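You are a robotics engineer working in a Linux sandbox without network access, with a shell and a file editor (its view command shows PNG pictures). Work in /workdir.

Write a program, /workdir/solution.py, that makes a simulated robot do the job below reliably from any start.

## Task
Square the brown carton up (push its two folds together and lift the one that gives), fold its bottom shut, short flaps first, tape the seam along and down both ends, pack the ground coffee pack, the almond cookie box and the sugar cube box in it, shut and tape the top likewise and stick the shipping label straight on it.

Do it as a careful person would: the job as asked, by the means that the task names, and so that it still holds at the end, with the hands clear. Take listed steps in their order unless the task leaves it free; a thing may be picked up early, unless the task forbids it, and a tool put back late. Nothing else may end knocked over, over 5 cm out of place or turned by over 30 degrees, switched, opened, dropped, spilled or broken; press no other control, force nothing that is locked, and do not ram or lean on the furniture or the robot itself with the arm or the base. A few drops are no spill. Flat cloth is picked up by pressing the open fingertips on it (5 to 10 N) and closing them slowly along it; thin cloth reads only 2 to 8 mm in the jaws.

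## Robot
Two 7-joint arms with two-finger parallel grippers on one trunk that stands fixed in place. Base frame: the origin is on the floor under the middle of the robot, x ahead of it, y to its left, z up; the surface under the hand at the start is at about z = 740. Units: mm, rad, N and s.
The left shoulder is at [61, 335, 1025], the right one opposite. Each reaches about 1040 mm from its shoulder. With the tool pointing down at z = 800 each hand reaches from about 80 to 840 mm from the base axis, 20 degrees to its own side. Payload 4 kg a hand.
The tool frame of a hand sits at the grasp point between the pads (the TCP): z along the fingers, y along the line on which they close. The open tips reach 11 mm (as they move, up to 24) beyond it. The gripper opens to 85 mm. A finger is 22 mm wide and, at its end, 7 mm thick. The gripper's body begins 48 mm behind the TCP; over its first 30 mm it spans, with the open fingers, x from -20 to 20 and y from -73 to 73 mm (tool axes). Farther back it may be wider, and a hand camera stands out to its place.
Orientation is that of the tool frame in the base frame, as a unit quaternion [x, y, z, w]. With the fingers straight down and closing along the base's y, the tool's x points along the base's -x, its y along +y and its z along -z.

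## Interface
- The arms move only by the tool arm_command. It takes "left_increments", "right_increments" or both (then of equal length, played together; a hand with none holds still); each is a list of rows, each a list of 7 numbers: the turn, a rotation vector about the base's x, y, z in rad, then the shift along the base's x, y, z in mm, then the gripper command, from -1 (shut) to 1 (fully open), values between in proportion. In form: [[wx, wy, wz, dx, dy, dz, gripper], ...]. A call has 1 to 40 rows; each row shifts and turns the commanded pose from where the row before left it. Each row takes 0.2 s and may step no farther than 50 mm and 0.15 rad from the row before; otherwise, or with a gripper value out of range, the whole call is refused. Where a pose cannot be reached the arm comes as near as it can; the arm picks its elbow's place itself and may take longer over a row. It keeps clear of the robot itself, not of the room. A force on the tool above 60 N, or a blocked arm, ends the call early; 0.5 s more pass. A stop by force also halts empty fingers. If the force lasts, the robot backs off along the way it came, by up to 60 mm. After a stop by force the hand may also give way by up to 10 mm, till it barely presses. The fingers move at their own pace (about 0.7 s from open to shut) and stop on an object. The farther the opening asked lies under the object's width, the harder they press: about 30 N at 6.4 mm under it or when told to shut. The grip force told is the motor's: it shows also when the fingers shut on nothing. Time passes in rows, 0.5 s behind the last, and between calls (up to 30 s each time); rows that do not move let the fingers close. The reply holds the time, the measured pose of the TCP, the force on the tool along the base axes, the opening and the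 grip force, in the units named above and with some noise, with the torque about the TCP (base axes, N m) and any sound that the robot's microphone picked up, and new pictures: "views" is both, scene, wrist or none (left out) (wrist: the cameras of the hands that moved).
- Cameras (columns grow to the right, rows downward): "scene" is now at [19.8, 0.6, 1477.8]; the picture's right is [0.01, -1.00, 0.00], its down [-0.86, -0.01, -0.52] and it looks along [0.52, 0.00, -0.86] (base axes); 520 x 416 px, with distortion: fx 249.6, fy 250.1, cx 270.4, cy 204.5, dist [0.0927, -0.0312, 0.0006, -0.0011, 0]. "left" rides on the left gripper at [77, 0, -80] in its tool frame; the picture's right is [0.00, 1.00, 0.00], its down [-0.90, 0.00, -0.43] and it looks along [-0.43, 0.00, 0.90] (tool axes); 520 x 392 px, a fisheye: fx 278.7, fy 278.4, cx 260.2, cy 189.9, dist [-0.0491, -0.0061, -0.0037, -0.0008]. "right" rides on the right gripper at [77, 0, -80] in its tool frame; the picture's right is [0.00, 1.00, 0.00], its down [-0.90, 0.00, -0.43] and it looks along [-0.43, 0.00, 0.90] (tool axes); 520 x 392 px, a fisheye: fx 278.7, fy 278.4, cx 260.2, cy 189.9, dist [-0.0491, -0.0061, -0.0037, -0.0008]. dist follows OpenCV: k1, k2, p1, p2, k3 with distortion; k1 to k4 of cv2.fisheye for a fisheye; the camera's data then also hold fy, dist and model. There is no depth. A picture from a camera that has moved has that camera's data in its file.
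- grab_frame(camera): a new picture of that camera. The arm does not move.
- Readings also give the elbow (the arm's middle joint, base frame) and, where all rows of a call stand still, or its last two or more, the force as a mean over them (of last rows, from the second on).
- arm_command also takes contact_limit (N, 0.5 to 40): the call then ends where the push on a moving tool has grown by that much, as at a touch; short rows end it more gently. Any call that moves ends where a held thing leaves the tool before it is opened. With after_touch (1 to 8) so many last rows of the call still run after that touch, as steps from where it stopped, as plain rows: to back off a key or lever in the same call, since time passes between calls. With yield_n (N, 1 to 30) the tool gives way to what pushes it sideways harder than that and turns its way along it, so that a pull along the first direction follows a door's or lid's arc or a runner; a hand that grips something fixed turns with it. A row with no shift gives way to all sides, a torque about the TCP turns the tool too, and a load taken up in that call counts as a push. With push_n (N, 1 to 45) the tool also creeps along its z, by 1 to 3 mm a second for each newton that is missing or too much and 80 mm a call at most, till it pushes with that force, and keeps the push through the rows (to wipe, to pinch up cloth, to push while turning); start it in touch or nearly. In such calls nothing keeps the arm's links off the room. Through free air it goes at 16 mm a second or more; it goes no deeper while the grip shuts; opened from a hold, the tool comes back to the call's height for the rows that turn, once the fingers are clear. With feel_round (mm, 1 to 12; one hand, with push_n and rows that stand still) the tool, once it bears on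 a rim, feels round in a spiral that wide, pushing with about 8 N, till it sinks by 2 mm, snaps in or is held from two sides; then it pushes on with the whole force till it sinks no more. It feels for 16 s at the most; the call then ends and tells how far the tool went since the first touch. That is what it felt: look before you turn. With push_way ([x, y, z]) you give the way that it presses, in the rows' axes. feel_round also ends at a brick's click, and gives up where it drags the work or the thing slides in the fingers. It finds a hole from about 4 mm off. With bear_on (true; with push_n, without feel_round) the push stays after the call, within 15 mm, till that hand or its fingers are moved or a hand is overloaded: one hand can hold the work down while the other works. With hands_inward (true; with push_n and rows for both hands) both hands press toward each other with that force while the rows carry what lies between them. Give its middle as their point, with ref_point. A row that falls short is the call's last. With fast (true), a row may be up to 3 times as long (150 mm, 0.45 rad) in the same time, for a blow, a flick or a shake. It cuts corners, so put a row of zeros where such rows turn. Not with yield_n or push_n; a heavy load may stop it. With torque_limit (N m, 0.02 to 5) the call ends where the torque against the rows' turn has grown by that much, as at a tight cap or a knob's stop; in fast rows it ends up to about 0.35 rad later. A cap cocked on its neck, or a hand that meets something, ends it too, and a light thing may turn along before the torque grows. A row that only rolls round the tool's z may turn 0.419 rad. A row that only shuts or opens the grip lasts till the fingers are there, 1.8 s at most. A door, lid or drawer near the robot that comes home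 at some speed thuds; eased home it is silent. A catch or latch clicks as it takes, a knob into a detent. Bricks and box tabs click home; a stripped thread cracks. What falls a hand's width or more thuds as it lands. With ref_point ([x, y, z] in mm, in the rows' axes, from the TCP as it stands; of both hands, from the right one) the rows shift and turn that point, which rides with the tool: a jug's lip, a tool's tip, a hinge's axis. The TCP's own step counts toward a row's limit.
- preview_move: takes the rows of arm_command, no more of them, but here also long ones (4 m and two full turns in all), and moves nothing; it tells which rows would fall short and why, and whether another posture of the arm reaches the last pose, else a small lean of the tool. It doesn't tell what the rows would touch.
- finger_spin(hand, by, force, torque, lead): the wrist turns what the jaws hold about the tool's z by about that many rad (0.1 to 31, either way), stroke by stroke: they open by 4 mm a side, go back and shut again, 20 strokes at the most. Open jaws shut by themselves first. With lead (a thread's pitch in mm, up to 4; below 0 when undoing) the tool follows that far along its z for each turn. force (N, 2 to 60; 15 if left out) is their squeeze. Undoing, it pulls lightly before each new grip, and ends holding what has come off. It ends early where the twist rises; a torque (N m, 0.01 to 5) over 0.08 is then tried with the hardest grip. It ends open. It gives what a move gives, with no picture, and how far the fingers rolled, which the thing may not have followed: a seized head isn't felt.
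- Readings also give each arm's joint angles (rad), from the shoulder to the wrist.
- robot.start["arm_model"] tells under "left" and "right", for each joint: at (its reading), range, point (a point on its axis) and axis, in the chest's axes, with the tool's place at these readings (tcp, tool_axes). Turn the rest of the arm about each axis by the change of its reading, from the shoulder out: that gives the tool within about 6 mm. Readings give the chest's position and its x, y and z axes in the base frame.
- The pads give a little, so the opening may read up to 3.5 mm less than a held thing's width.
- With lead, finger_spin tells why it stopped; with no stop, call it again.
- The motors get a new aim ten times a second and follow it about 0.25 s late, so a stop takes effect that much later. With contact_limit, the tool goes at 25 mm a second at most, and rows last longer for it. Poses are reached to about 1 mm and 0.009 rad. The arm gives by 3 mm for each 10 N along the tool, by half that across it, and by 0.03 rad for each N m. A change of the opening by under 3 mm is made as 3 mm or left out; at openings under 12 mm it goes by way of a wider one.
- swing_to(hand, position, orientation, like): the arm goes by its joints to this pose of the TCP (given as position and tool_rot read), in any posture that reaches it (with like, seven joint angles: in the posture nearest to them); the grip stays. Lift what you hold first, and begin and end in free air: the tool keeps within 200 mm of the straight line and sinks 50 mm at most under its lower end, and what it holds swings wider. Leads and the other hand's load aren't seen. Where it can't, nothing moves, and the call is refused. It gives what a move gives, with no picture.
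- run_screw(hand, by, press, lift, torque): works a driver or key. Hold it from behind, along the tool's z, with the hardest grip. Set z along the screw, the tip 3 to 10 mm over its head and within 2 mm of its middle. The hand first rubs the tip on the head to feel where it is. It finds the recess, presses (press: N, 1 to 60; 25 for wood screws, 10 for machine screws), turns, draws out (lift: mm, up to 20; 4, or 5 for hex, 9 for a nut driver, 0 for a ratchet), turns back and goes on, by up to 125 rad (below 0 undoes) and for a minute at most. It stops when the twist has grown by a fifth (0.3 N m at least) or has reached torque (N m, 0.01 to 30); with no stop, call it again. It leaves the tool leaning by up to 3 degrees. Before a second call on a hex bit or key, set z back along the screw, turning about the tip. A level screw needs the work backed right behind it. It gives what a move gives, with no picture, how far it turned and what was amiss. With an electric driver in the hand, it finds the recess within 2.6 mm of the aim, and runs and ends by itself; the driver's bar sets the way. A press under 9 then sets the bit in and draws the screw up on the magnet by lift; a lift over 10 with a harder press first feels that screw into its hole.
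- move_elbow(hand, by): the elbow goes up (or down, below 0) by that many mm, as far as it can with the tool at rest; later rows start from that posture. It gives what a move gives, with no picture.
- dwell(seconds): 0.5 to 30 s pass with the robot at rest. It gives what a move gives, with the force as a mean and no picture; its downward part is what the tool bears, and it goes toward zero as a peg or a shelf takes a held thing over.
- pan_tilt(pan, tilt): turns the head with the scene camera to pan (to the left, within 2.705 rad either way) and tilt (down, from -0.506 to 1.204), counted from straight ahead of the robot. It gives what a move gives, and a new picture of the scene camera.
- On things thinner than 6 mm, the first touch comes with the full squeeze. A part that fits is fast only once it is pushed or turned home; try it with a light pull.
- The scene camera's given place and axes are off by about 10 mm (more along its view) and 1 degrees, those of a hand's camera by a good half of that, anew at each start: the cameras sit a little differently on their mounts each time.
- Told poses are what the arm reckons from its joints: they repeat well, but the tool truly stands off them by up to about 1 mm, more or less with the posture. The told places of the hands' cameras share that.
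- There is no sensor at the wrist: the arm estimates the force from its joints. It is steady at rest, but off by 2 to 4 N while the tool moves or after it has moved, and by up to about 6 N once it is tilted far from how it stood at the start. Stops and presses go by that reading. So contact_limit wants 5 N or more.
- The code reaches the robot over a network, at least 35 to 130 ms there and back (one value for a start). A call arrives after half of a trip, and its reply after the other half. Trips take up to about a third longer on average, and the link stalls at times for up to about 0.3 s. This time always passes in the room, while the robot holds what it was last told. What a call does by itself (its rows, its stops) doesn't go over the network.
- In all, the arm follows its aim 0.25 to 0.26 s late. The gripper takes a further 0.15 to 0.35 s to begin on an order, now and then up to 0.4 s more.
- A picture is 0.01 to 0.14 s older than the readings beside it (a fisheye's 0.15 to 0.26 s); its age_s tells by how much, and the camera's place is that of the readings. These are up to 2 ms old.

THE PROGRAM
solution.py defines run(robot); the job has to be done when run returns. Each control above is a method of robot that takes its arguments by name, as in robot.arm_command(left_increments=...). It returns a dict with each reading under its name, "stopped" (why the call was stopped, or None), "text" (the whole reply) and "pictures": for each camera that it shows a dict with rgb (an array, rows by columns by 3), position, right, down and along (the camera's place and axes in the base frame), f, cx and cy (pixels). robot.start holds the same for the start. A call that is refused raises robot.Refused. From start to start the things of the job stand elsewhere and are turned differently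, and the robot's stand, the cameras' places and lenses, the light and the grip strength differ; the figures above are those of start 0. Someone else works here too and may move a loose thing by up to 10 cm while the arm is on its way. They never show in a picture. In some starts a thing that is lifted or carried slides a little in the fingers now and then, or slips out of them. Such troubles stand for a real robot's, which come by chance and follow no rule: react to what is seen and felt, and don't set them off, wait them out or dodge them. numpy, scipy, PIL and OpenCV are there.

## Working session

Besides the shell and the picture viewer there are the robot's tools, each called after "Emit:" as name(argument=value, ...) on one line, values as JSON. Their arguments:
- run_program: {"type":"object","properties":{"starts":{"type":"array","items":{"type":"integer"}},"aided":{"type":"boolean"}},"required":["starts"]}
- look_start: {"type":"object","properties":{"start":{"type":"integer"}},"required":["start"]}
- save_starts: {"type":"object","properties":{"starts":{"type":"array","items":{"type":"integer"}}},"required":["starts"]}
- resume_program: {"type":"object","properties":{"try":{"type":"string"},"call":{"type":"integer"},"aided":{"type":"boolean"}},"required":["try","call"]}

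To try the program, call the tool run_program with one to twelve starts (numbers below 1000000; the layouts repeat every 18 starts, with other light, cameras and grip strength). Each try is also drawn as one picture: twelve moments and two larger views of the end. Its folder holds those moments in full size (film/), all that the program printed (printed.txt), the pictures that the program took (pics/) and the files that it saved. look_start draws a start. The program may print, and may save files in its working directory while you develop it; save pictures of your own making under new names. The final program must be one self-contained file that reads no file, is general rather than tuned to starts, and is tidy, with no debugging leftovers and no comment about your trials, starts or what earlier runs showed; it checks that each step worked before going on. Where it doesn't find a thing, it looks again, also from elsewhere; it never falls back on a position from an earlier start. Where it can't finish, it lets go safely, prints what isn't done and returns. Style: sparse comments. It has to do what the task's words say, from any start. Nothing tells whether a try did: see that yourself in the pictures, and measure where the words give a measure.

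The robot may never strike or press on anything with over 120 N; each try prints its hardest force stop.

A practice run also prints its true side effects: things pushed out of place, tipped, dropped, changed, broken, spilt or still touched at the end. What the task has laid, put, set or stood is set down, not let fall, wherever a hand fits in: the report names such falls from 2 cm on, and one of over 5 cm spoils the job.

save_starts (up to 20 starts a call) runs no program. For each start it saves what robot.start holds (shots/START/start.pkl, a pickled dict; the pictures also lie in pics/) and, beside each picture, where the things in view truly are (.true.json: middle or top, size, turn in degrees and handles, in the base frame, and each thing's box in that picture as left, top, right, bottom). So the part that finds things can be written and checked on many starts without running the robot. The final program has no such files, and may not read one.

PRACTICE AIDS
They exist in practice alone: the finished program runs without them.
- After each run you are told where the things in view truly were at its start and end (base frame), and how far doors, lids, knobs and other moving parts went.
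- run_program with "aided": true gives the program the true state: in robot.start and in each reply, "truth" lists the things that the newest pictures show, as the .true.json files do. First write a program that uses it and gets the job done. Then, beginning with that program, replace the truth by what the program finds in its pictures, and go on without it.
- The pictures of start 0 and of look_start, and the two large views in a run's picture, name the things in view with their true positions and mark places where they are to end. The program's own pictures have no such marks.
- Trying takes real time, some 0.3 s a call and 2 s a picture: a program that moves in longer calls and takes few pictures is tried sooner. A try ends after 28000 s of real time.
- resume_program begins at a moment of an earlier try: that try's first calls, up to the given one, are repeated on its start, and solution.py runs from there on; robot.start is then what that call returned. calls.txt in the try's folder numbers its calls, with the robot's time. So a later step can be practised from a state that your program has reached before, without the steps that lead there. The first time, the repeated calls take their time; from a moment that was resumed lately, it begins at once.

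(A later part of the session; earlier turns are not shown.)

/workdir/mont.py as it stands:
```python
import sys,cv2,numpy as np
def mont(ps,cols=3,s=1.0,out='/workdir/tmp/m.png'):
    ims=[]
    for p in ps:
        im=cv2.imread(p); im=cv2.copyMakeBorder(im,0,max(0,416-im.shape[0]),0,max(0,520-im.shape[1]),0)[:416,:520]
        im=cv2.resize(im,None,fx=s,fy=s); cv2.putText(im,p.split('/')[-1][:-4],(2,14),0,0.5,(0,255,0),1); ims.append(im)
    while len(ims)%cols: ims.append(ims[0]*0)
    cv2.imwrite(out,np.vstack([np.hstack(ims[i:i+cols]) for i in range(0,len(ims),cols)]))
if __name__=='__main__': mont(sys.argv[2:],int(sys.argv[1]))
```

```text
start 366: the program ran to its end; ended at 549 s after 266 calls; force stops 0; side effects: none; picture: runs/081_start366/film.png
truly, at the start (base frame, mm): brown carton middle [496.0, -161.0, 742.0], turned -92.0 degrees; ground coffee pack middle [489.0, 13.0, 760.0], turned 169.0 degrees; brown carton inside top [451.0, -159.0, 813.0], turned -92.0 degrees; almond cookie box middle [454.0, 139.0, 759.0], turned -95.0 degrees; sugar cube box middle [775.0, -126.0, 755.0], turned 72.0 degrees; shipping label middle [662.0, 90.0, 815.0], turned -123.0 degrees; brown carton back wall middle [491.0, -300.0, 751.0], turned to 178.0 degrees (shut 90.0, open 0.0); brown carton back bottom flap middle [405.0, -297.0, 751.0], turned to 0.0 degrees (shut 90.0, open 0.0); label feeder middle [687.0, 74.0, 777.0], turned -123.0 degrees; brown carton back top flap middle [577.0, -303.0, 751.0], turned to 0.0 degrees (shut 90.0, open 0.0); brown carton left wall middle [497.0, -130.0, 748.0], turned to 2.0 degrees (shut 90.0, open 0.0); brown carton front bottom flap middle [409.0, -158.0, 742.0], turned to 0.0 degrees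 (shut 90.0, open 0.0); brown carton left bottom flap middle [414.0, -128.0, 748.0], turned to 0.0 degrees (shut 90.0, open 0.0); brown carton front top flap middle [582.0, -164.0, 742.0], turned to 0.0 degrees (shut 90.0, open 0.0); brown carton left top flap middle [579.0, -133.0, 748.0], turned to 0.0 degrees (shut 90.0, open 0.0); red tape gun middle [586.0, -497.0, 769.0], turned 10.0 degrees
truly, at the end (base frame, mm): brown carton middle [495.0, -119.0, 792.0], turned 14.0 degrees; ground coffee pack middle [555.0, -174.0, 767.0], turned 105.0 degrees; brown carton inside top [512.0, -189.0, 748.0], turned 14.0 degrees; almond cookie box middle [474.0, -197.0, 766.0], turned -76.0 degrees; sugar cube box middle [549.0, -179.0, 802.0], turned -75.0 degrees; shipping label middle [662.0, 90.0, 815.0], turned -123.0 degrees; red tape gun middle [585.0, -498.0, 769.0], turned 9.0 degrees; brown carton back top flap middle [530.0, -233.0, 869.0], turned to 42.6 degrees (shut 90.0, open 0.0); brown carton left top flap middle [451.0, -202.0, 840.0], turned to 88.5 degrees (shut 90.0, open 0.0); brown carton back wall middle [536.0, -257.0, 792.0], turned to 92.6 degrees (shut 90.0, open 0.0); brown carton left wall middle [417.0, -213.0, 792.0], turned to 87.4 degrees (shut 90.0, open 0.0); brown carton front top flap middle [502.0, -145.0, 866.0], turned to 49.7 degrees (shut 90.0, open 0.0); brown carton right top flap middle [580.0, -173.0, 840.0], turned to 88.3 degrees (shut 90.0, open 0.0); brown carton back bottom flap middle [527.0, -222.0, 742.0], turned to 90.0 degrees (shut 90.0, open 0.0); brown carton left bottom flap middle [451.0, -202.0, 745.0], turned to 89.7 degrees (shut 90.0, open 0.0); red napkin middle [753.0, 321.0, 748.0], its own corners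 [[722.0, 448.0, 741.0], [791.0, 266.0, 754.0], [769.0, 368.0, 755.0], [880.0, 315.0, 749.0]], 36% lying open
truly, parts that move: brown carton back wall turns from 90 (shut) to 0 (open) degrees: 178 at the start, 51.3 to 178 on the way, 92.6 at the end; brown carton back bottom flap turns from 90 (shut) to 0 (open) degrees: 0 at the start, -50.1 to 90.3 on the way, 90 at the end; brown carton back top flap turns from 90 (shut) to 0 (open) degrees: 0 at the start, -76.3 to 83.3 on the way, 42.6 at the end; brown carton left wall turns from 90 (shut) to 0 (open) degrees: 2 at the start, 2 to 128.7 on the way, 87.4 at the end; brown carton front bottom flap turns from 90 (shut) to 0 (open) degrees: 0 at the start, -28.8 to 90.9 on the way, 90 at the end; brown carton left bottom flap turns from 90 (shut) to 0 (open) degrees: 0 at the start, 0 to 109.9 on the way, 89.7 at the end; brown carton front top flap turns from 90 (shut) to 0 (open) degrees: 0 at the start, -71.3 to 86.7 on the way, 49.7 at the end; brown carton left top flap turns from 90 (shut) to 0 (open) degrees: 0 at the start, 0 to 106.6 on the way, 88.5 at the end
Stopped: the carton isn't standing with its flaps folded. Not done: folding the top, taping the top, labelling.

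start 367: the program ran to its end; ended at 691 s after 322 calls; force stops 0; side effects: none; picture: runs/081_start367/film.png
truly, at the start (base frame, mm): brown carton middle [422.0, -202.0, 742.0], turned -95.0 degrees; ground coffee pack middle [390.0, -1.0, 760.0], turned 9.0 degrees; brown carton inside top [377.0, -198.0, 813.0], turned -95.0 degrees; almond cookie box middle [277.0, 95.0, 759.0], turned 94.0 degrees; sugar cube box middle [397.0, 121.0, 755.0], turned 80.0 degrees; shipping label middle [540.0, 38.0, 815.0], turned -120.0 degrees; brown carton back top flap middle [496.0, -349.0, 751.0], turned to 0.0 degrees (shut 90.0, open 0.0); brown carton front top flap middle [508.0, -209.0, 742.0], turned to 0.0 degrees (shut 90.0, open 0.0); brown carton left top flap middle [507.0, -179.0, 748.0], turned to 0.0 degrees (shut 90.0, open 0.0); brown carton back wall middle [410.0, -341.0, 751.0], turned to 178.0 degrees (shut 90.0, open 0.0); brown carton left wall middle [425.0, -172.0, 748.0], turned to 2.0 degrees (shut 90.0, open 0.0); carton leaflet middle [760.0, -239.0, 873.0], turned -89.0 degrees; label feeder middle [566.0, 23.0, 777.0], turned -120.0 degrees; brown carton back bottom flap middle [324.0, -334.0, 751.0], turned to 0.0 degrees (shut 90.0, open 0.0); brown carton front bottom flap middle [336.0, -194.0, 742.0], turned to 0.0 degrees (shut 90.0, open 0.0); brown carton left bottom flap middle [342.0, -165.0, 748.0], turned to 0.0 degrees (shut 90.0, open 0.0)
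truly, at the end (base frame, mm): brown carton middle [456.0, -142.0, 792.0], turned 20.0 degrees; shipping label middle [472.0, -175.0, 845.0], turned -72.0 degrees; red tape gun middle [416.0, -550.0, 769.0], turned -6.0 degrees; brown carton back top flap middle [498.0, -242.0, 843.0], turned to 90.0 degrees (shut 90.0, open 0.0); brown carton left top flap middle [421.0, -230.0, 839.0], turned to 89.9 degrees (shut 90.0, open 0.0); brown carton back wall middle [510.0, -275.0, 792.0], turned to 92.1 degrees (shut 90.0, open 0.0); red napkin middle [602.0, 271.0, 747.0], its own corners [[572.0, 398.0, 741.0], [641.0, 216.0, 755.0], [619.0, 318.0, 755.0], [730.0, 265.0, 749.0]], 36% lying open; brown carton left wall middle [388.0, -244.0, 792.0], turned to 87.9 degrees (shut 90.0, open 0.0); brown carton front top flap middle [469.0, -175.0, 843.0], turned to 90.2 degrees (shut 90.0, open 0.0); brown carton right top flap middle [546.0, -187.0, 839.0], turned to 89.9 degrees (shut 90.0, open 0.0); brown carton right wall middle [579.0, -174.0, 792.0], turned to 87.9 degrees (shut 90.0, open 0.0)
truly, parts that move: brown carton back top flap turns from 90 (shut) to 0 (open) degrees: 0 at the start, -75.7 to 90.3 on the way, 90 at the end; brown carton front top flap turns from 90 (shut) to 0 (open) degrees: 0 at the start, -79.2 to 90.3 on the way, 90.2 at the end; brown carton left top flap turns from 90 (shut) to 0 (open) degrees: 0 at the start, 0 to 107.1 on the way, 89.9 at the end; brown carton back wall turns from 90 (shut) to 0 (open) degrees: 178 at the start, 50.8 to 178 on the way, 92.1 at the end; brown carton left wall turns from 90 (shut) to 0 (open) degrees: 2 at the start, 2 to 129.2 on the way, 87.9 at the end; brown carton back bottom flap turns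 from 90 (shut) to 0 (open) degrees: 0 at the start, -42.8 to 90.3 on the way, 90 at the end; brown carton front bottom flap turns from 90 (shut) to 0 (open) degrees: 0 at the start, -37.8 to 91 on the way, 90 at the end; brown carton left bottom flap turns from 90 (shut) to 0 (open) degrees: 0 at the start, 0 to 111.7 on the way, 89.7 at the end

start 368: the program ran to its end; ended at 722 s after 349 calls; force stops 0; side effects: none; picture: runs/081_start368/film.png
truly, at the start (base frame, mm): brown carton middle [636.0, -215.0, 742.0], turned -79.0 degrees; ground coffee pack middle [421.0, 7.0, 760.0], turned -88.0 degrees; brown carton inside top [592.0, -224.0, 813.0], turned -79.0 degrees; almond cookie box middle [393.0, -197.0, 759.0], turned 33.0 degrees; sugar cube box middle [568.0, 12.0, 755.0], turned -75.0 degrees; shipping label middle [706.0, -26.0, 815.0], turned -90.0 degrees; red tape gun middle [531.0, -555.0, 769.0], turned 3.0 degrees; brown carton back bottom flap middle [578.0, -369.0, 751.0], turned to 0.0 degrees (shut 90.0, open 0.0); brown carton back wall middle [663.0, -353.0, 751.0], turned to 178.0 degrees (shut 90.0, open 0.0); brown carton front bottom flap middle [551.0, -232.0, 742.0], turned to 0.0 degrees (shut 90.0, open 0.0); brown carton left bottom flap middle [549.0, -202.0, 748.0], turned to 0.0 degrees (shut 90.0, open 0.0); brown carton left wall middle [630.0, -186.0, 748.0], turned to 2.0 degrees (shut 90.0, open 0.0); brown carton back top flap middle [747.0, -336.0, 751.0], turned to 0.0 degrees (shut 90.0, open 0.0); label feeder middle [736.0, -26.0, 777.0], turned -90.0 degrees
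truly, at the end (base frame, mm): brown carton middle [457.0, -132.0, 792.0], turned 16.0 degrees; shipping label middle [471.0, -165.0, 845.0], turned -76.0 degrees; red tape gun middle [531.0, -556.0, 769.0], turned 3.0 degrees; brown carton back top flap middle [492.0, -234.0, 843.0], turned to 89.9 degrees (shut 90.0, open 0.0); brown carton back wall middle [501.0, -268.0, 792.0], turned to 92.4 degrees (shut 90.0, open 0.0); brown carton left top flap middle [415.0, -217.0, 839.0], turned to 89.7 degrees (shut 90.0, open 0.0); brown carton left wall middle [381.0, -228.0, 792.0], turned to 87.6 degrees (shut 90.0, open 0.0); brown carton right top flap middle [543.0, -184.0, 839.0], turned to 89.7 degrees (shut 90.0, open 0.0); brown carton front top flap middle [467.0, -166.0, 843.0], turned to 90.1 degrees (shut 90.0, open 0.0); red napkin middle [703.0, 221.0, 748.0], its own corners [[672.0, 348.0, 741.0], [741.0, 166.0, 754.0], [719.0, 268.0, 755.0], [830.0, 215.0, 749.0]], 36% lying open; brown carton right wall middle [577.0, -173.0, 792.0], turned to 87.6 degrees (shut 90.0, open 0.0)
truly, parts that move: brown carton back bottom flap turns from 90 (shut) to 0 (open) degrees: 0 at the start, -36.4 to 90.3 on the way, 90 at the end; brown carton back wall turns from 90 (shut) to 0 (open) degrees: 178 at the start, 50.8 to 178 on the way, 92.4 at the end; brown carton front bottom flap turns from 90 (shut) to 0 (open) degrees: 0 at the start, -44.9 to 90.9 on the way, 90 at the end; brown carton left bottom flap turns from 90 (shut) to 0 (open) degrees: 0 at the start, 0 to 114.2 on the way, 89.7 at the end; brown carton left wall turns from 90 (shut) to 0 (open) degrees: 2 at the start, 2 to 129.2 on the way, 87.6 at the end; brown carton back top flap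 turns from 90 (shut) to 0 (open) degrees: 0 at the start, -76.5 to 90.3 on the way, 89.9 at the end; brown carton left top flap turns from 90 (shut) to 0 (open) degrees: 0 at the start, 0 to 108.1 on the way, 89.7 at the end; brown carton front top flap turns from 90 (shut) to 0 (open) degrees: 0 at the start, -71.6 to 90.3 on the way, 90.1 at the end

start 370: the program ran to its end; ended at 692 s after 334 calls; force stops 0; side effects: none; picture: runs/081_start370/film.png
truly, at the start (base frame, mm): brown carton middle [522.0, -122.0, 742.0], turned -4.0 degrees; ground coffee pack middle [367.0, 84.0, 760.0], turned 14.0 degrees; brown carton inside top [519.0, -166.0, 813.0], turned -4.0 degrees; almond cookie box middle [379.0, 203.0, 759.0], turned 20.0 degrees; sugar cube box middle [504.0, 125.0, 755.0], turned -86.0 degrees; shipping label middle [664.0, 120.0, 815.0], turned -97.0 degrees; brown carton left bottom flap middle [487.0, -202.0, 748.0], turned to 0.0 degrees (shut 90.0, open 0.0); label feeder middle [694.0, 116.0, 777.0], turned -97.0 degrees; brown carton front bottom flap middle [517.0, -208.0, 742.0], turned to 0.0 degrees (shut 90.0, open 0.0); red napkin middle [652.0, 371.0, 748.0], its own corners [[622.0, 498.0, 741.0], [691.0, 316.0, 754.0], [669.0, 418.0, 755.0], [780.0, 365.0, 749.0]], 36% lying open; brown carton left wall middle [492.0, -120.0, 748.0], turned to 2.0 degrees (shut 90.0, open 0.0); red tape gun middle [485.0, -419.0, 769.0], turned 26.0 degrees; brown carton back bottom flap middle [656.0, -217.0, 751.0], turned to 0.0 degrees (shut 90.0, open 0.0); brown carton left top flap middle [497.0, -38.0, 748.0], turned to 0.0 degrees (shut 90.0, open 0.0); brown carton front top flap middle [528.0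, -36.0, 742.0], turned to 0.0 degrees (shut 90.0, open 0.0); brown carton back wall middle [662.0, -131.0, 751.0], turned to 178.0 degrees (shut 90.0, open 0.0)
truly, at the end (base frame, mm): brown carton middle [437.0, -83.0, 792.0], turned 27.0 degrees; shipping label middle [456.0, -115.0, 845.0], turned -64.0 degrees; red tape gun middle [487.0, -422.0, 769.0], turned 25.0 degrees; red napkin middle [652.0, 370.0, 747.0], its own corners [[622.0, 498.0, 741.0], [690.0, 316.0, 755.0], [669.0, 418.0, 755.0], [780.0, 365.0, 749.0]], 37% lying open; brown carton back top flap middle [492.0, -176.0, 843.0], turned to 90.1 degrees (shut 90.0, open 0.0); brown carton left top flap middle [413.0, -175.0, 839.0], turned to 89.9 degrees (shut 90.0, open 0.0); brown carton back wall middle [508.0, -208.0, 792.0], turned to 92.7 degrees (shut 90.0, open 0.0); brown carton left wall middle [382.0, -192.0, 792.0], turned to 87.3 degrees (shut 90.0, open 0.0); brown carton front top flap middle [453.0, -115.0, 843.0], turned to 90.2 degrees (shut 90.0, open 0.0)
truly, parts that move: brown carton left bottom flap turns from 90 (shut) to 0 (open) degrees: 0 at the start, 0 to 111 on the way, 89.7 at the end; brown carton front bottom flap turns from 90 (shut) to 0 (open) degrees: 0 at the start, -38.4 to 90.9 on the way, 90 at the end; brown carton left wall turns from 90 (shut) to 0 (open) degrees: 2 at the start, 2 to 129.3 on the way, 87.3 at the end; brown carton back bottom flap turns from 90 (shut) to 0 (open) degrees: 0 at the start, -43.1 to 90.3 on the way, 90 at the end; brown carton left top flap turns from 90 (shut) to 0 (open) degrees: 0 at the start, 0 to 107.6 on the way, 89.9 at the end; brown carton front top flap turns from 90 (shut) to 0 (open) degrees: 0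 at the start, -77 to 90.3 on the way, 90.2 at the end; brown carton back wall turns from 90 (shut) to 0 (open) degrees: 178 at the start, 50.7 to 178 on the way, 92.7 at the end; brown carton back top flap turns from 90 (shut) to 0 (open) degrees: 0 at the start, -78.5 to 90.3 on the way, 90.1 at the end

start 371: the program ran to its end; ended at 667 s after 313 calls; force stops 0; side effects: none; picture: runs/081_start371/film.png
truly, at the start (base frame, mm): brown carton middle [574.0, -126.0, 742.0], turned -91.0 degrees; ground coffee pack middle [442.0, 37.0, 760.0], turned -107.0 degrees; brown carton inside top [530.0, -125.0, 813.0], turned -91.0 degrees; almond cookie box middle [538.0, 149.0, 759.0], turned -180.0 degrees; sugar cube box middle [579.0, 28.0, 755.0], turned -16.0 degrees; shipping label middle [697.0, 100.0, 815.0], turned -104.0 degrees; brown carton back bottom flap middle [485.0, -264.0, 751.0], turned to 0.0 degrees (shut 90.0, open 0.0); brown carton back wall middle [571.0, -266.0, 751.0], turned to 178.0 degrees (shut 90.0, open 0.0); brown carton front bottom flap middle [488.0, -124.0, 742.0], turned to 0.0 degrees (shut 90.0, open 0.0); label feeder middle [726.0, 92.0, 777.0], turned -104.0 degrees; brown carton left bottom flap middle [492.0, -94.0, 748.0], turned to 0.0 degrees (shut 90.0, open 0.0); brown carton back top flap middle [658.0, -268.0, 751.0], turned to 0.0 degrees (shut 90.0, open 0.0); brown carton left wall middle [575.0, -96.0, 748.0], turned to 2.0 degrees (shut 90.0, open 0.0); red napkin middle [702.0, 321.0, 748.0], its own corners [[672.0, 448.0, 741.0], [741.0, 266.0, 754.0], [719.0, 368.0, 755.0], [830.0, 315.0, 749.0]], 36% lying open; brown carton front top flap middle [660.0, -128.0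, 742.0], turned to 0.0 degrees (shut 90.0, open 0.0); red tape gun middle [512.0, -536.0, 769.0], turned 5.0 degrees
truly, at the end (base frame, mm): brown carton middle [466.0, -158.0, 792.0], turned 17.0 degrees; shipping label middle [480.0, -191.0, 845.0], turned -73.0 degrees; red tape gun middle [512.0, -538.0, 769.0], turned 5.0 degrees; brown carton back top flap middle [502.0, -260.0, 843.0], turned to 90.1 degrees (shut 90.0, open 0.0); brown carton left top flap middle [426.0, -244.0, 839.0], turned to 89.9 degrees (shut 90.0, open 0.0); brown carton back wall middle [513.0, -294.0, 792.0], turned to 92.1 degrees (shut 90.0, open 0.0); brown carton left wall middle [392.0, -256.0, 792.0], turned to 87.9 degrees (shut 90.0, open 0.0); brown carton front top flap middle [476.0, -192.0, 843.0], turned to 90.3 degrees (shut 90.0, open 0.0); brown carton right top flap middle [553.0, -208.0, 839.0], turned to 89.9 degrees (shut 90.0, open 0.0); red napkin middle [702.0, 320.0, 747.0], its own corners [[672.0, 448.0, 741.0], [741.0, 265.0, 755.0], [719.0, 368.0, 755.0], [830.0, 315.0, 749.0]], 37% lying open; brown carton right wall middle [587.0, -196.0, 792.0], turned to 87.9 degrees (shut 90.0, open 0.0)
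truly, parts that move: brown carton back bottom flap turns from 90 (shut) to 0 (open) degrees: 0 at the start, -40.1 to 90.3 on the way, 90 at the end; brown carton back wall turns from 90 (shut) to 0 (open) degrees: 178 at the start, 50.9 to 178 on the way, 92.1 at the end; brown carton front bottom flap turns from 90 (shut) to 0 (open) degrees: 0 at the start, -41 to 90.3 on the way, 90 at the end; brown carton left bottom flap turns from 90 (shut) to 0 (open) degrees: 0 at the start, 0 to 113.5 on the way, 89.7 at the end; brown carton back top flap turns from 90 (shut) to 0 (open) degrees: 0 at the start, -77.6 to 90.3 on the way, 90.1 at the end; brown carton left wall turns from 90 (shut) to 0 (open) degrees: 2 at the start, 2 to 129.1 on the way, 87.9 at the end; brown carton front top flap turns from 90 (shut) to 0 (open) degrees: 0 at the start, -78 to 90.3 on the way, 90.3 at the end; brown carton right bottom flap turns from 90 (shut) to 0 (open) degrees: -0 at the start, -0 to 110.1 on the way, 89.7 at the end

start 372: the program ran to its end; ended at 742 s after 359 calls; force stops 0; side effects: none; picture: runs/081_start372/film.png
truly, at the start (base frame, mm): brown carton middle [567.0, -254.0, 742.0], turned -89.0 degrees; ground coffee pack middle [437.0, -29.0, 760.0], turned 3.0 degrees; brown carton inside top [523.0, -255.0, 813.0], turned -89.0 degrees; almond cookie box middle [452.0, 82.0, 759.0], turned 110.0 degrees; sugar cube box middle [578.0, -66.0, 755.0], turned -154.0 degrees; shipping label middle [688.0, -61.0, 815.0], turned -90.0 degrees; brown carton back bottom flap middle [484.0, -395.0, 751.0], turned to 0.0 degrees (shut 90.0, open 0.0); brown carton back wall middle [570.0, -393.0, 751.0], turned to 178.0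 degrees (shut 90.0, open 0.0); label feeder middle [718.0, -61.0, 777.0], turned -90.0 degrees; brown carton front bottom flap middle [481.0, -255.0, 742.0], turned to 0.0 degrees (shut 90.0, open 0.0); brown carton left bottom flap middle [484.0, -225.0, 748.0], turned to 0.0 degrees (shut 90.0, open 0.0); red tape gun middle [511.0, -591.0, 769.0], turned 1.0 degrees; brown carton left wall middle [567.0, -223.0, 748.0], turned to 2.0 degrees (shut 90.0, open 0.0); brown carton back top flap middle [657.0, -391.0, 751.0], turned to 0.0 degrees (shut 90.0, open 0.0); red napkin middle [703.0, 221.0, 748.0], its own corners [[672.0, 348.0, 741.0], [741.0, 166.0, 754.0], [719.0, 268.0, 755.0], [830.0, 215.0, 749.0]], 36% lying open; brown carton left top flap middle [649.0, -222.0, 748.0], turned to 0.0 degrees (shut 90.0, open 0.0)
truly, at the end (base frame, mm): brown carton middle [470.0, -151.0, 792.0], turned 18.0 degrees; shipping label middle [486.0, -184.0, 845.0], turned -73.0 degrees; red tape gun middle [511.0, -595.0, 769.0], turned 2.0 degrees; brown carton back top flap middle [510.0, -251.0, 843.0], turned to 90.1 degrees (shut 90.0, open 0.0); brown carton left top flap middle [432.0, -237.0, 839.0], turned to 89.9 degrees (shut 90.0, open 0.0); brown carton back wall middle [521.0, -285.0, 792.0], turned to 92.6 degrees (shut 90.0, open 0.0); brown carton left wall middle [399.0, -250.0, 792.0], turned to 87.4 degrees (shut 90.0, open 0.0); brown carton front top flap middle [482.0, -184.0, 843.0], turned to 90.2 degrees (shut 90.0, open 0.0); brown carton right top flap middle [559.0, -199.0, 839.0], turned to 89.9 degrees (shut 90.0, open 0.0); red napkin middle [703.0, 221.0, 748.0], its own corners [[672.0, 348.0, 741.0], [741.0, 166.0, 754.0], [719.0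, 268.0, 755.0], [830.0, 215.0, 749.0]], 36% lying open; brown carton right wall middle [592.0, -186.0, 792.0], turned to 87.4 degrees (shut 90.0, open 0.0); carton leaflet middle [824.0, -424.0, 873.0], turned -88.0 degrees
truly, parts that move: brown carton back bottom flap turns from 90 (shut) to 0 (open) degrees: 0 at the start, -42.4 to 90.3 on the way, 90 at the end; brown carton back wall turns from 90 (shut) to 0 (open) degrees: 178 at the start, 51.2 to 178 on the way, 92.6 at the end; brown carton front bottom flap turns from 90 (shut) to 0 (open) degrees: 0 at the start, -39.4 to 90.9 on the way, 90 at the end; brown carton left bottom flap turns from 90 (shut) to 0 (open) degrees: 0 at the start, 0 to 115.7 on the way, 89.7 at the end; brown carton left wall turns from 90 (shut) to 0 (open) degrees: 2 at the start, 2 to 128.8 on the way, 87.4 at the end; brown carton back top flap turns from 90 (shut) to 0 (open) degrees: 0 at the start, -76.3 to 90.3 on the way, 90.1 at the end; brown carton left top flap turns from 90 (shut) to 0 (open) degrees: 0 at the start, 0 to 107.6 on the way, 89.9 at the end; brown carton front top flap turns from 90 (shut) to 0 (open) degrees: 0 at the start, -78.6 to 90.3 on the way, 90.2 at the end

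start 373: the program ran to its end; ended at 685 s after 328 calls; force stops 0; side effects: none; picture: runs/081_start373/film.png
truly, at the start (base frame, mm): brown carton middle [560.0, -85.0, 742.0], turned -119.0 degrees; ground coffee pack middle [378.0, 87.0, 760.0], turned 165.0 degrees; brown carton inside top [521.0, -63.0, 813.0], turned -119.0 degrees; almond cookie box middle [497.0, 228.0, 759.0], turned -81.0 degrees; sugar cube box middle [352.0, 195.0, 755.0], turned 153.0 degrees; shipping label middle [628.0, 152.0, 815.0], turned -128.0 degrees; red napkin middle [652.0, 371.0, 748.0], its own corners [[622.0, 498.0, 741.0], [691.0, 316.0, 754.0], [669.0, 418.0, 755.0], [780.0, 365.0, 749.0]], 36% lying open; brown carton back wall middle [492.0, -207.0, 751.0], turned to 178.0 degrees (shut 90.0, open 0.0); brown carton back top flap middle [567.0, -249.0, 751.0], turned to 0.0 degrees (shut 90.0, open 0.0); brown carton back bottom flap middle [417.0, -165.0, 751.0], turned to 0.0 degrees (shut 90.0, open 0.0); label feeder middle [652.0, 134.0, 777.0], turned -128.0 degrees; brown carton left wall middle [575.0, -59.0, 748.0], turned to 2.0 degrees (shut 90.0, open 0.0); brown carton front top flap middle [635.0, -127.0, 742.0], turned to 0.0 degrees (shut 90.0, open 0.0); brown carton front bottom flap middle [485.0, -43.0, 742.0], turned to 0.0 degrees (shut 90.0, open 0.0); brown carton left top flap middle [647.0, -99.0, 748.0], turned to 0.0 degrees (shut 90.0, open 0.0); brown carton left bottom flap middle [503.0, -18.0, 748.0], turned to 0.0 degrees (shut 90.0, open 0.0)
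truly, at the end (base frame, mm): brown carton middle [451.0, -122.0, 792.0], turned 22.0 degrees; shipping label middle [469.0, -151.0, 845.0], turned -67.0 degrees; red tape gun middle [500.0, -455.0, 769.0], turned 14.0 degrees; brown carton back top flap middle [497.0, -220.0, 843.0], turned to 90.1 degrees (shut 90.0, open 0.0); brown carton left top flap middle [419.0, -210.0, 839.0], turned to 89.9 degrees (shut 90.0, open 0.0); brown carton back wall middle [510.0, -253.0, 792.0], turned to 92.7 degrees (shut 90.0, open 0.0); red napkin middle [652.0, 370.0, 747.0], its own corners [[622.0, 498.0, 741.0], [692.0, 311.0, 757.0], [669.0, 418.0, 755.0], [780.0, 365.0, 749.0]], 37% lying open; brown carton left wall middle [386.0, -225.0, 792.0], turned to 87.3 degrees (shut 90.0, open 0.0); brown carton front top flap middle [465.0, -155.0, 843.0], turned to 90.3 degrees (shut 90.0, open 0.0); brown carton right top flap middle [543.0, -164.0, 839.0], turned to 89.9 degrees (shut 90.0, open 0.0); label feeder middle [652.0, 134.0, 777.0], turned -128.0 degrees
truly, parts that move: brown carton back wall turns from 90 (shut) to 0 (open) degrees: 178 at the start, 51.3 to 178 on the way, 92.7 at the end; brown carton back top flap turns from 90 (shut) to 0 (open) degrees: 0 at the start, -78.2 to 90.3 on the way, 90.1 at the end; brown carton back bottom flap turns from 90 (shut) to 0 (open) degrees: 0 at the start, -46.4 to 90.3 on the way, 90 at the end; brown carton left wall turns from 90 (shut) to 0 (open) degrees: 2 at the start, 2 to 128.7 on the way, 87.3 at the end; brown carton front top flap turns from 90 (shut) to 0 (open) degrees: 0 at the start, -76.3 to 90.3 on the way, 90.3 at the end; brown carton front bottom flap turns from 90 (shut) to 0 (open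) degrees: 0 at the start, -31.4 to 90.9 on the way, 90 at the end; brown carton left top flap turns from 90 (shut) to 0 (open) degrees: 0 at the start, 0 to 108.3 on the way, 89.9 at the end; brown carton left bottom flap turns from 90 (shut) to 0 (open) degrees: 0 at the start, 0 to 110.5 on the way, 89.7 at the end

start 374: the program ran to its end; ended at 789 s after 367 calls; force stops 0; side effects: none; picture: runs/081_start374/film.png
truly, at the start (base frame, mm): brown carton middle [429.0, -135.0, 742.0], turned -72.0 degrees; ground coffee pack middle [381.0, 84.0, 760.0], turned 1.0 degrees; brown carton inside top [387.0, -149.0, 813.0], turned -72.0 degrees; almond cookie box middle [442.0, 238.0, 759.0], turned -100.0 degrees; sugar cube box middle [512.0, 117.0, 755.0], turned 173.0 degrees; shipping label middle [668.0, 101.0, 815.0], turned -93.0 degrees; brown carton back wall middle [473.0, -268.0, 751.0], turned to 178.0 degrees (shut 90.0, open 0.0); label feeder middle [698.0, 99.0, 777.0], turned -93.0 degrees; brown carton back bottom flap middle [391.0, -295.0, 751.0], turned to 0.0 degrees (shut 90.0, open 0.0); brown carton back top flap middle [555.0, -241.0, 751.0], turned to 0.0 degrees (shut 90.0, open 0.0); red tape gun middle [515.0, -456.0, 769.0], turned 1.0 degrees; brown carton left wall middle [420.0, -107.0, 748.0], turned to 2.0 degrees (shut 90.0, open 0.0); brown carton front bottom flap middle [347.0, -162.0, 742.0], turned to 0.0 degrees (shut 90.0, open 0.0); brown carton front top flap middle [511.0, -108.0, 742.0], turned to 0.0 degrees (shut 90.0, open 0.0); red napkin middle [652.0, 371.0, 748.0], its own corners [[622.0, 498.0, 741.0], [691.0, 316.0, 754.0], [669.0, 418.0, 755.0], [780.0, 365.0, 749.0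]], 36% lying open; brown carton left bottom flap middle [341.0, -133.0, 748.0], turned to 0.0 degrees (shut 90.0, open 0.0)
truly, at the end (base frame, mm): brown carton middle [460.0, -111.0, 792.0], turned 17.0 degrees; shipping label middle [476.0, -143.0, 845.0], turned -74.0 degrees; red tape gun middle [521.0, -457.0, 769.0], turned 0.0 degrees; brown carton back top flap middle [497.0, -213.0, 843.0], turned to 90.1 degrees (shut 90.0, open 0.0); brown carton back wall middle [507.0, -247.0, 792.0], turned to 92.2 degrees (shut 90.0, open 0.0); red napkin middle [652.0, 371.0, 747.0], its own corners [[622.0, 498.0, 741.0], [691.0, 316.0, 754.0], [669.0, 418.0, 755.0], [780.0, 365.0, 749.0]], 36% lying open; brown carton left top flap middle [420.0, -197.0, 839.0], turned to 89.9 degrees (shut 90.0, open 0.0); brown carton left wall middle [386.0, -209.0, 792.0], turned to 87.8 degrees (shut 90.0, open 0.0); brown carton right top flap middle [547.0, -161.0, 839.0], turned to 89.9 degrees (shut 90.0, open 0.0); brown carton front top flap middle [471.0, -146.0, 843.0], turned to 90.2 degrees (shut 90.0, open 0.0)
truly, parts that move: brown carton back wall turns from 90 (shut) to 0 (open) degrees: 178 at the start, 51 to 178 on the way, 92.2 at the end; brown carton back bottom flap turns from 90 (shut) to 0 (open) degrees: 0 at the start, -43.6 to 90.3 on the way, 90 at the end; brown carton back top flap turns from 90 (shut) to 0 (open) degrees: 0 at the start, -79.5 to 90.3 on the way, 90.1 at the end; brown carton left wall turns from 90 (shut) to 0 (open) degrees: 2 at the start, 2 to 129 on the way, 87.8 at the end; brown carton front bottom flap turns from 90 (shut) to 0 (open) degrees: 0 at the start, -39.5 to 90.9 on the way, 90 at the end; brown carton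 front top flap turns from 90 (shut) to 0 (open) degrees: 0 at the start, -73.2 to 90.3 on the way, 90.2 at the end; brown carton left bottom flap turns from 90 (shut) to 0 (open) degrees: 0 at the start, 0 to 113 on the way, 89.7 at the end; brown carton right wall turns from 90 (shut) to 0 (open) degrees: 2 at the start, 2 to 89.8 on the way, 87.8 at the end

start 375: the program ran to its end; ended at 719 s after 346 calls; force stops 0; side effects: none; picture: runs/081_start375/film.png
truly, at the start (base frame, mm): brown carton middle [429.0, -149.0, 742.0], turned -76.0 degrees; ground coffee pack middle [433.0, 22.0, 760.0], turned -11.0 degrees; brown carton inside top [386.0, -160.0, 813.0], turned -76.0 degrees; almond cookie box middle [487.0, 151.0, 759.0], turned -131.0 degrees; sugar cube box middle [725.0, -33.0, 755.0], turned -152.0 degrees; shipping label middle [697.0, 102.0, 815.0], turned -77.0 degrees; brown carton back wall middle [462.0, -285.0, 751.0], turned to 178.0 degrees (shut 90.0, open 0.0); brown carton back top flap middle [546.0, -265.0, 751.0], turned to 0.0 degrees (shut 90.0, open 0.0); brown carton back bottom flap middle [378.0, -305.0, 751.0], turned to 0.0 degrees (shut 90.0, open 0.0); red tape gun middle [514.0, -463.0, 769.0], turned 6.0 degrees; brown carton left top flap middle [502.0, -100.0, 748.0], turned to 0.0 degrees (shut 90.0, open 0.0); brown carton left wall middle [422.0, -120.0, 748.0], turned to 2.0 degrees (shut 90.0, open 0.0); brown carton front top flap middle [513.0, -129.0, 742.0], turned to 0.0 degrees (shut 90.0, open 0.0); brown carton front bottom flap middle [345.0, -169.0, 742.0], turned to 0.0 degrees (shut 90.0, open 0.0); label feeder middle [726.0, 109.0, 777.0], turned -77.0 degrees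; brown carton left bottom flap middle [342.0, -139.0, 748.0], turned to 0.0 degrees (shut 90.0, open 0.0)
truly, at the end (base frame, mm): brown carton middle [497.0, -158.0, 792.0], turned 5.0 degrees; shipping label middle [504.0, -192.0, 845.0], turned -86.0 degrees; red tape gun middle [511.0, -486.0, 769.0], turned 7.0 degrees; brown carton back top flap middle [512.0, -265.0, 843.0], turned to 90.0 degrees (shut 90.0, open 0.0); brown carton back wall middle [515.0, -300.0, 792.0], turned to 92.7 degrees (shut 90.0, open 0.0); brown carton left top flap middle [440.0, -233.0, 839.0], turned to 89.9 degrees (shut 90.0, open 0.0); brown carton right top flap middle [572.0, -225.0, 839.0], turned to 89.9 degrees (shut 90.0, open 0.0); brown carton left wall middle [405.0, -238.0, 792.0], turned to 87.3 degrees (shut 90.0, open 0.0); brown carton front top flap middle [500.0, -193.0, 843.0], turned to 90.2 degrees (shut 90.0, open 0.0); red napkin middle [703.0, 321.0, 748.0], its own corners [[672.0, 448.0, 741.0], [741.0, 266.0, 754.0], [719.0, 368.0, 755.0], [830.0, 315.0, 749.0]], 36% lying open; brown carton right wall middle [608.0, -220.0, 792.0], turned to 87.3 degrees (shut 90.0, open 0.0)
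truly, parts that move: brown carton back wall turns from 90 (shut) to 0 (open) degrees: 178 at the start, 51.2 to 178 on the way, 92.7 at the end; brown carton back top flap turns from 90 (shut) to 0 (open) degrees: 0 at the start, -79 to 90.3 on the way, 90 at the end; brown carton back bottom flap turns from 90 (shut) to 0 (open) degrees: 0 at the start, -45.4 to 90.3 on the way, 90 at the end; brown carton left top flap turns from 90 (shut) to 0 (open) degrees: 0 at the start, 0 to 107.7 on the way, 89.9 at the end; brown carton left wall turns from 90 (shut) to 0 (open) degrees: 2 at the start, 2 to 128.8 on the way, 87.3 at the end; brown carton front top flap turns from 90 (shut) to 0 (open) degrees: 0 at the start, -75 to 90.3 on the way, 90.2 at the end; brown carton front bottom flap turns from 90 (shut) to 0 (open) degrees: 0 at the start, -34.6 to 90.9 on the way, 90 at the end; brown carton left bottom flap turns from 90 (shut) to 0 (open) degrees: 0 at the start, 0 to 111.1 on the way, 89.7 at the end
```

```bash
cd /workdir && cmp solution.py tmp/final_v6.py && cmp solution.py runs/081_start375/solution.py && echo same; python3 mont.py 4 $(for n in 364 365 367 368 370 371 372 373 374 375; do ls runs/081_start$n/pics/*_right.png | tail -1; done); cp tmp/m.png tmp/m1.png; for n in 364 365 366 367 368 370 371 372 373 374 375; do echo $n "$(cat runs/081_start$n/printed.txt | tr '\n' ' ')"; done; ls runs/081_start366/pics/*.png | xargs -n1 basename | tail -22 | tr '\n' ' '; echo; ls runs/081_start360/pics/*.png | xargs -n1 basename | tail -34 | tr '\n' ' '; echo; sed -n 85,207p runs/081_start360/calls.txt | awk '{printf "%s:%s:%s  ", $1,$2,substr($4,1,1)}'; echo; tail -30 runs/081_start366/calls.txt | awk '{printf "%s:%s:%s  ", $1,$2,substr($4,1,1)}'
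```

```text
same
364 
365 
366 Stopped: the carton isn't standing with its flaps folded. Not done: folding the top, taping the top, labelling. 
367 
368 
370 
371 
372 
373 
374 
375 
213_right.png 219_right.png 223_left.png 228_left.png 230_left.png 237_left.png 242_left.png 243_left.png 245_left.png 252_left.png 257_left.png 258_left.png 261_right.png 267_right.png 269_right.png 275_right.png 281_right.png 282_right.png 284_right.png 289_right.png 298_right.png 300_right.png 
061_left.png 062_left.png 063_left.png 064_right.png 091_right.png 099_right.png 105_right.png 114_right.png 121_left.png 124_right.png 129_right.png 132_right.png 147_right.png 149_right.png 156_left.png 158_right.png 164_right.png 166_right.png 182_right.png 187_scene.png 188_scene.png 190_right.png 202_right.png 204_right.png 211_left.png 213_right.png 218_right.png 221_right.png 225_right.png 227_scene.png 228_scene.png 229_scene.png 230_scene.png 232_right.png 
85:197.9:a  86:201.4:a  87:204.2:a  88:208.8:a  89:209.9:a  90:213.8:a  91:213.9:g  92:216.5:a  93:220.3:a  94:222.6:a  95:225.0:a  96:226.3:a  97:226.4:g  98:229.5:a  99:229.6:g  100:231.9:a  101:234.4:a  102:237.0:a  103:239.1:a  104:239.1:g  105:242.2:a  106:242.2:g  107:244.4:a  108:249.4:a  109:251.8:a  110:253.0:a  111:255.5:a  112:258.1:a  113:264.2:a  114:265.9:a  115:272.1:a  116:275.1:a  117:276.4:a  118:278.4:a  119:278.5:g  120:281.8:a  121:281.9:g  122:284.7:a  123:288.6:a  124:290.8:a  125:293.1:a  126:294.5:a  127:294.6:g  128:297.6:a  129:297.7:g  130:300.1:a  131:302.6:a  132:305.2:a  133:307.1:a  134:307.2:g  135:309.4:a  136:309.4:g  137:311.8:a  138:316.8:a  139:317.7:a  140:322.7:a  141:335.8:s  142:337.2:a  143:338.3:a  144:340.9:a  145:343.4:a  146:349.0:a  147:350.0:a  148:357.4:s  149:358.4:a  150:358.4:g  151:360.4:a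  152:365.5:s  153:366.2:a  154:367.4:p  155:367.4:g  156:370.4:a  157:370.4:g  158:373.4:a  159:374.7:a  160:377.2:a  161:379.6:a  162:385.5:a  163:387.6:a  164:393.8:a  165:395.9:a  166:397.3:a  167:399.2:a  168:399.3:g  169:402.6:a  170:402.7:g  171:405.3:a  172:409.2:a  173:411.3:a  174:413.7:a  175:415.1:a  176:415.1:g  177:418.1:a  178:418.1:g  179:420.6:a  180:423.1:a  181:425.7:a  182:427.9:a  183:428.0:g  184:431.3:a  185:431.3:g  186:433.6:a  187:438.5:a  188:440.9:a  189:441.0:g  190:443.4:a  191:444.5:p  192:444.6:g  193:449.0:p  194:449.0:g  195:454.2:a  196:454.3:g  197:456.5:a  198:461.9:a  199:477.5:s  200:478.7:a  201:480.4:a  202:481.7:a  203:483.1:a  204:483.8:a  205:492.5:s  206:493.4:a  207:494.7:a  
237:486.5:a  238:489.4:a  239:491.3:a  240:493.3:a  241:493.3:g  242:496.3:g  243:499.9:a  244:499.9:g  245:504.4:a  246:505.6:a  247:510.6:a  248:513.3:a  249:513.4:g  250:517.2:a  251:518.9:a  252:522.9:a  253:525.6:a  254:530.6:a  255:531.5:a  256:535.7:a  257:535.7:g  258:537.7:a  259:537.7:g  260:539.6:a  261:540.3:a  262:541.1:a  263:543.2:a  264:545.9:s  265:548.1:a  266:548.9:a  
```

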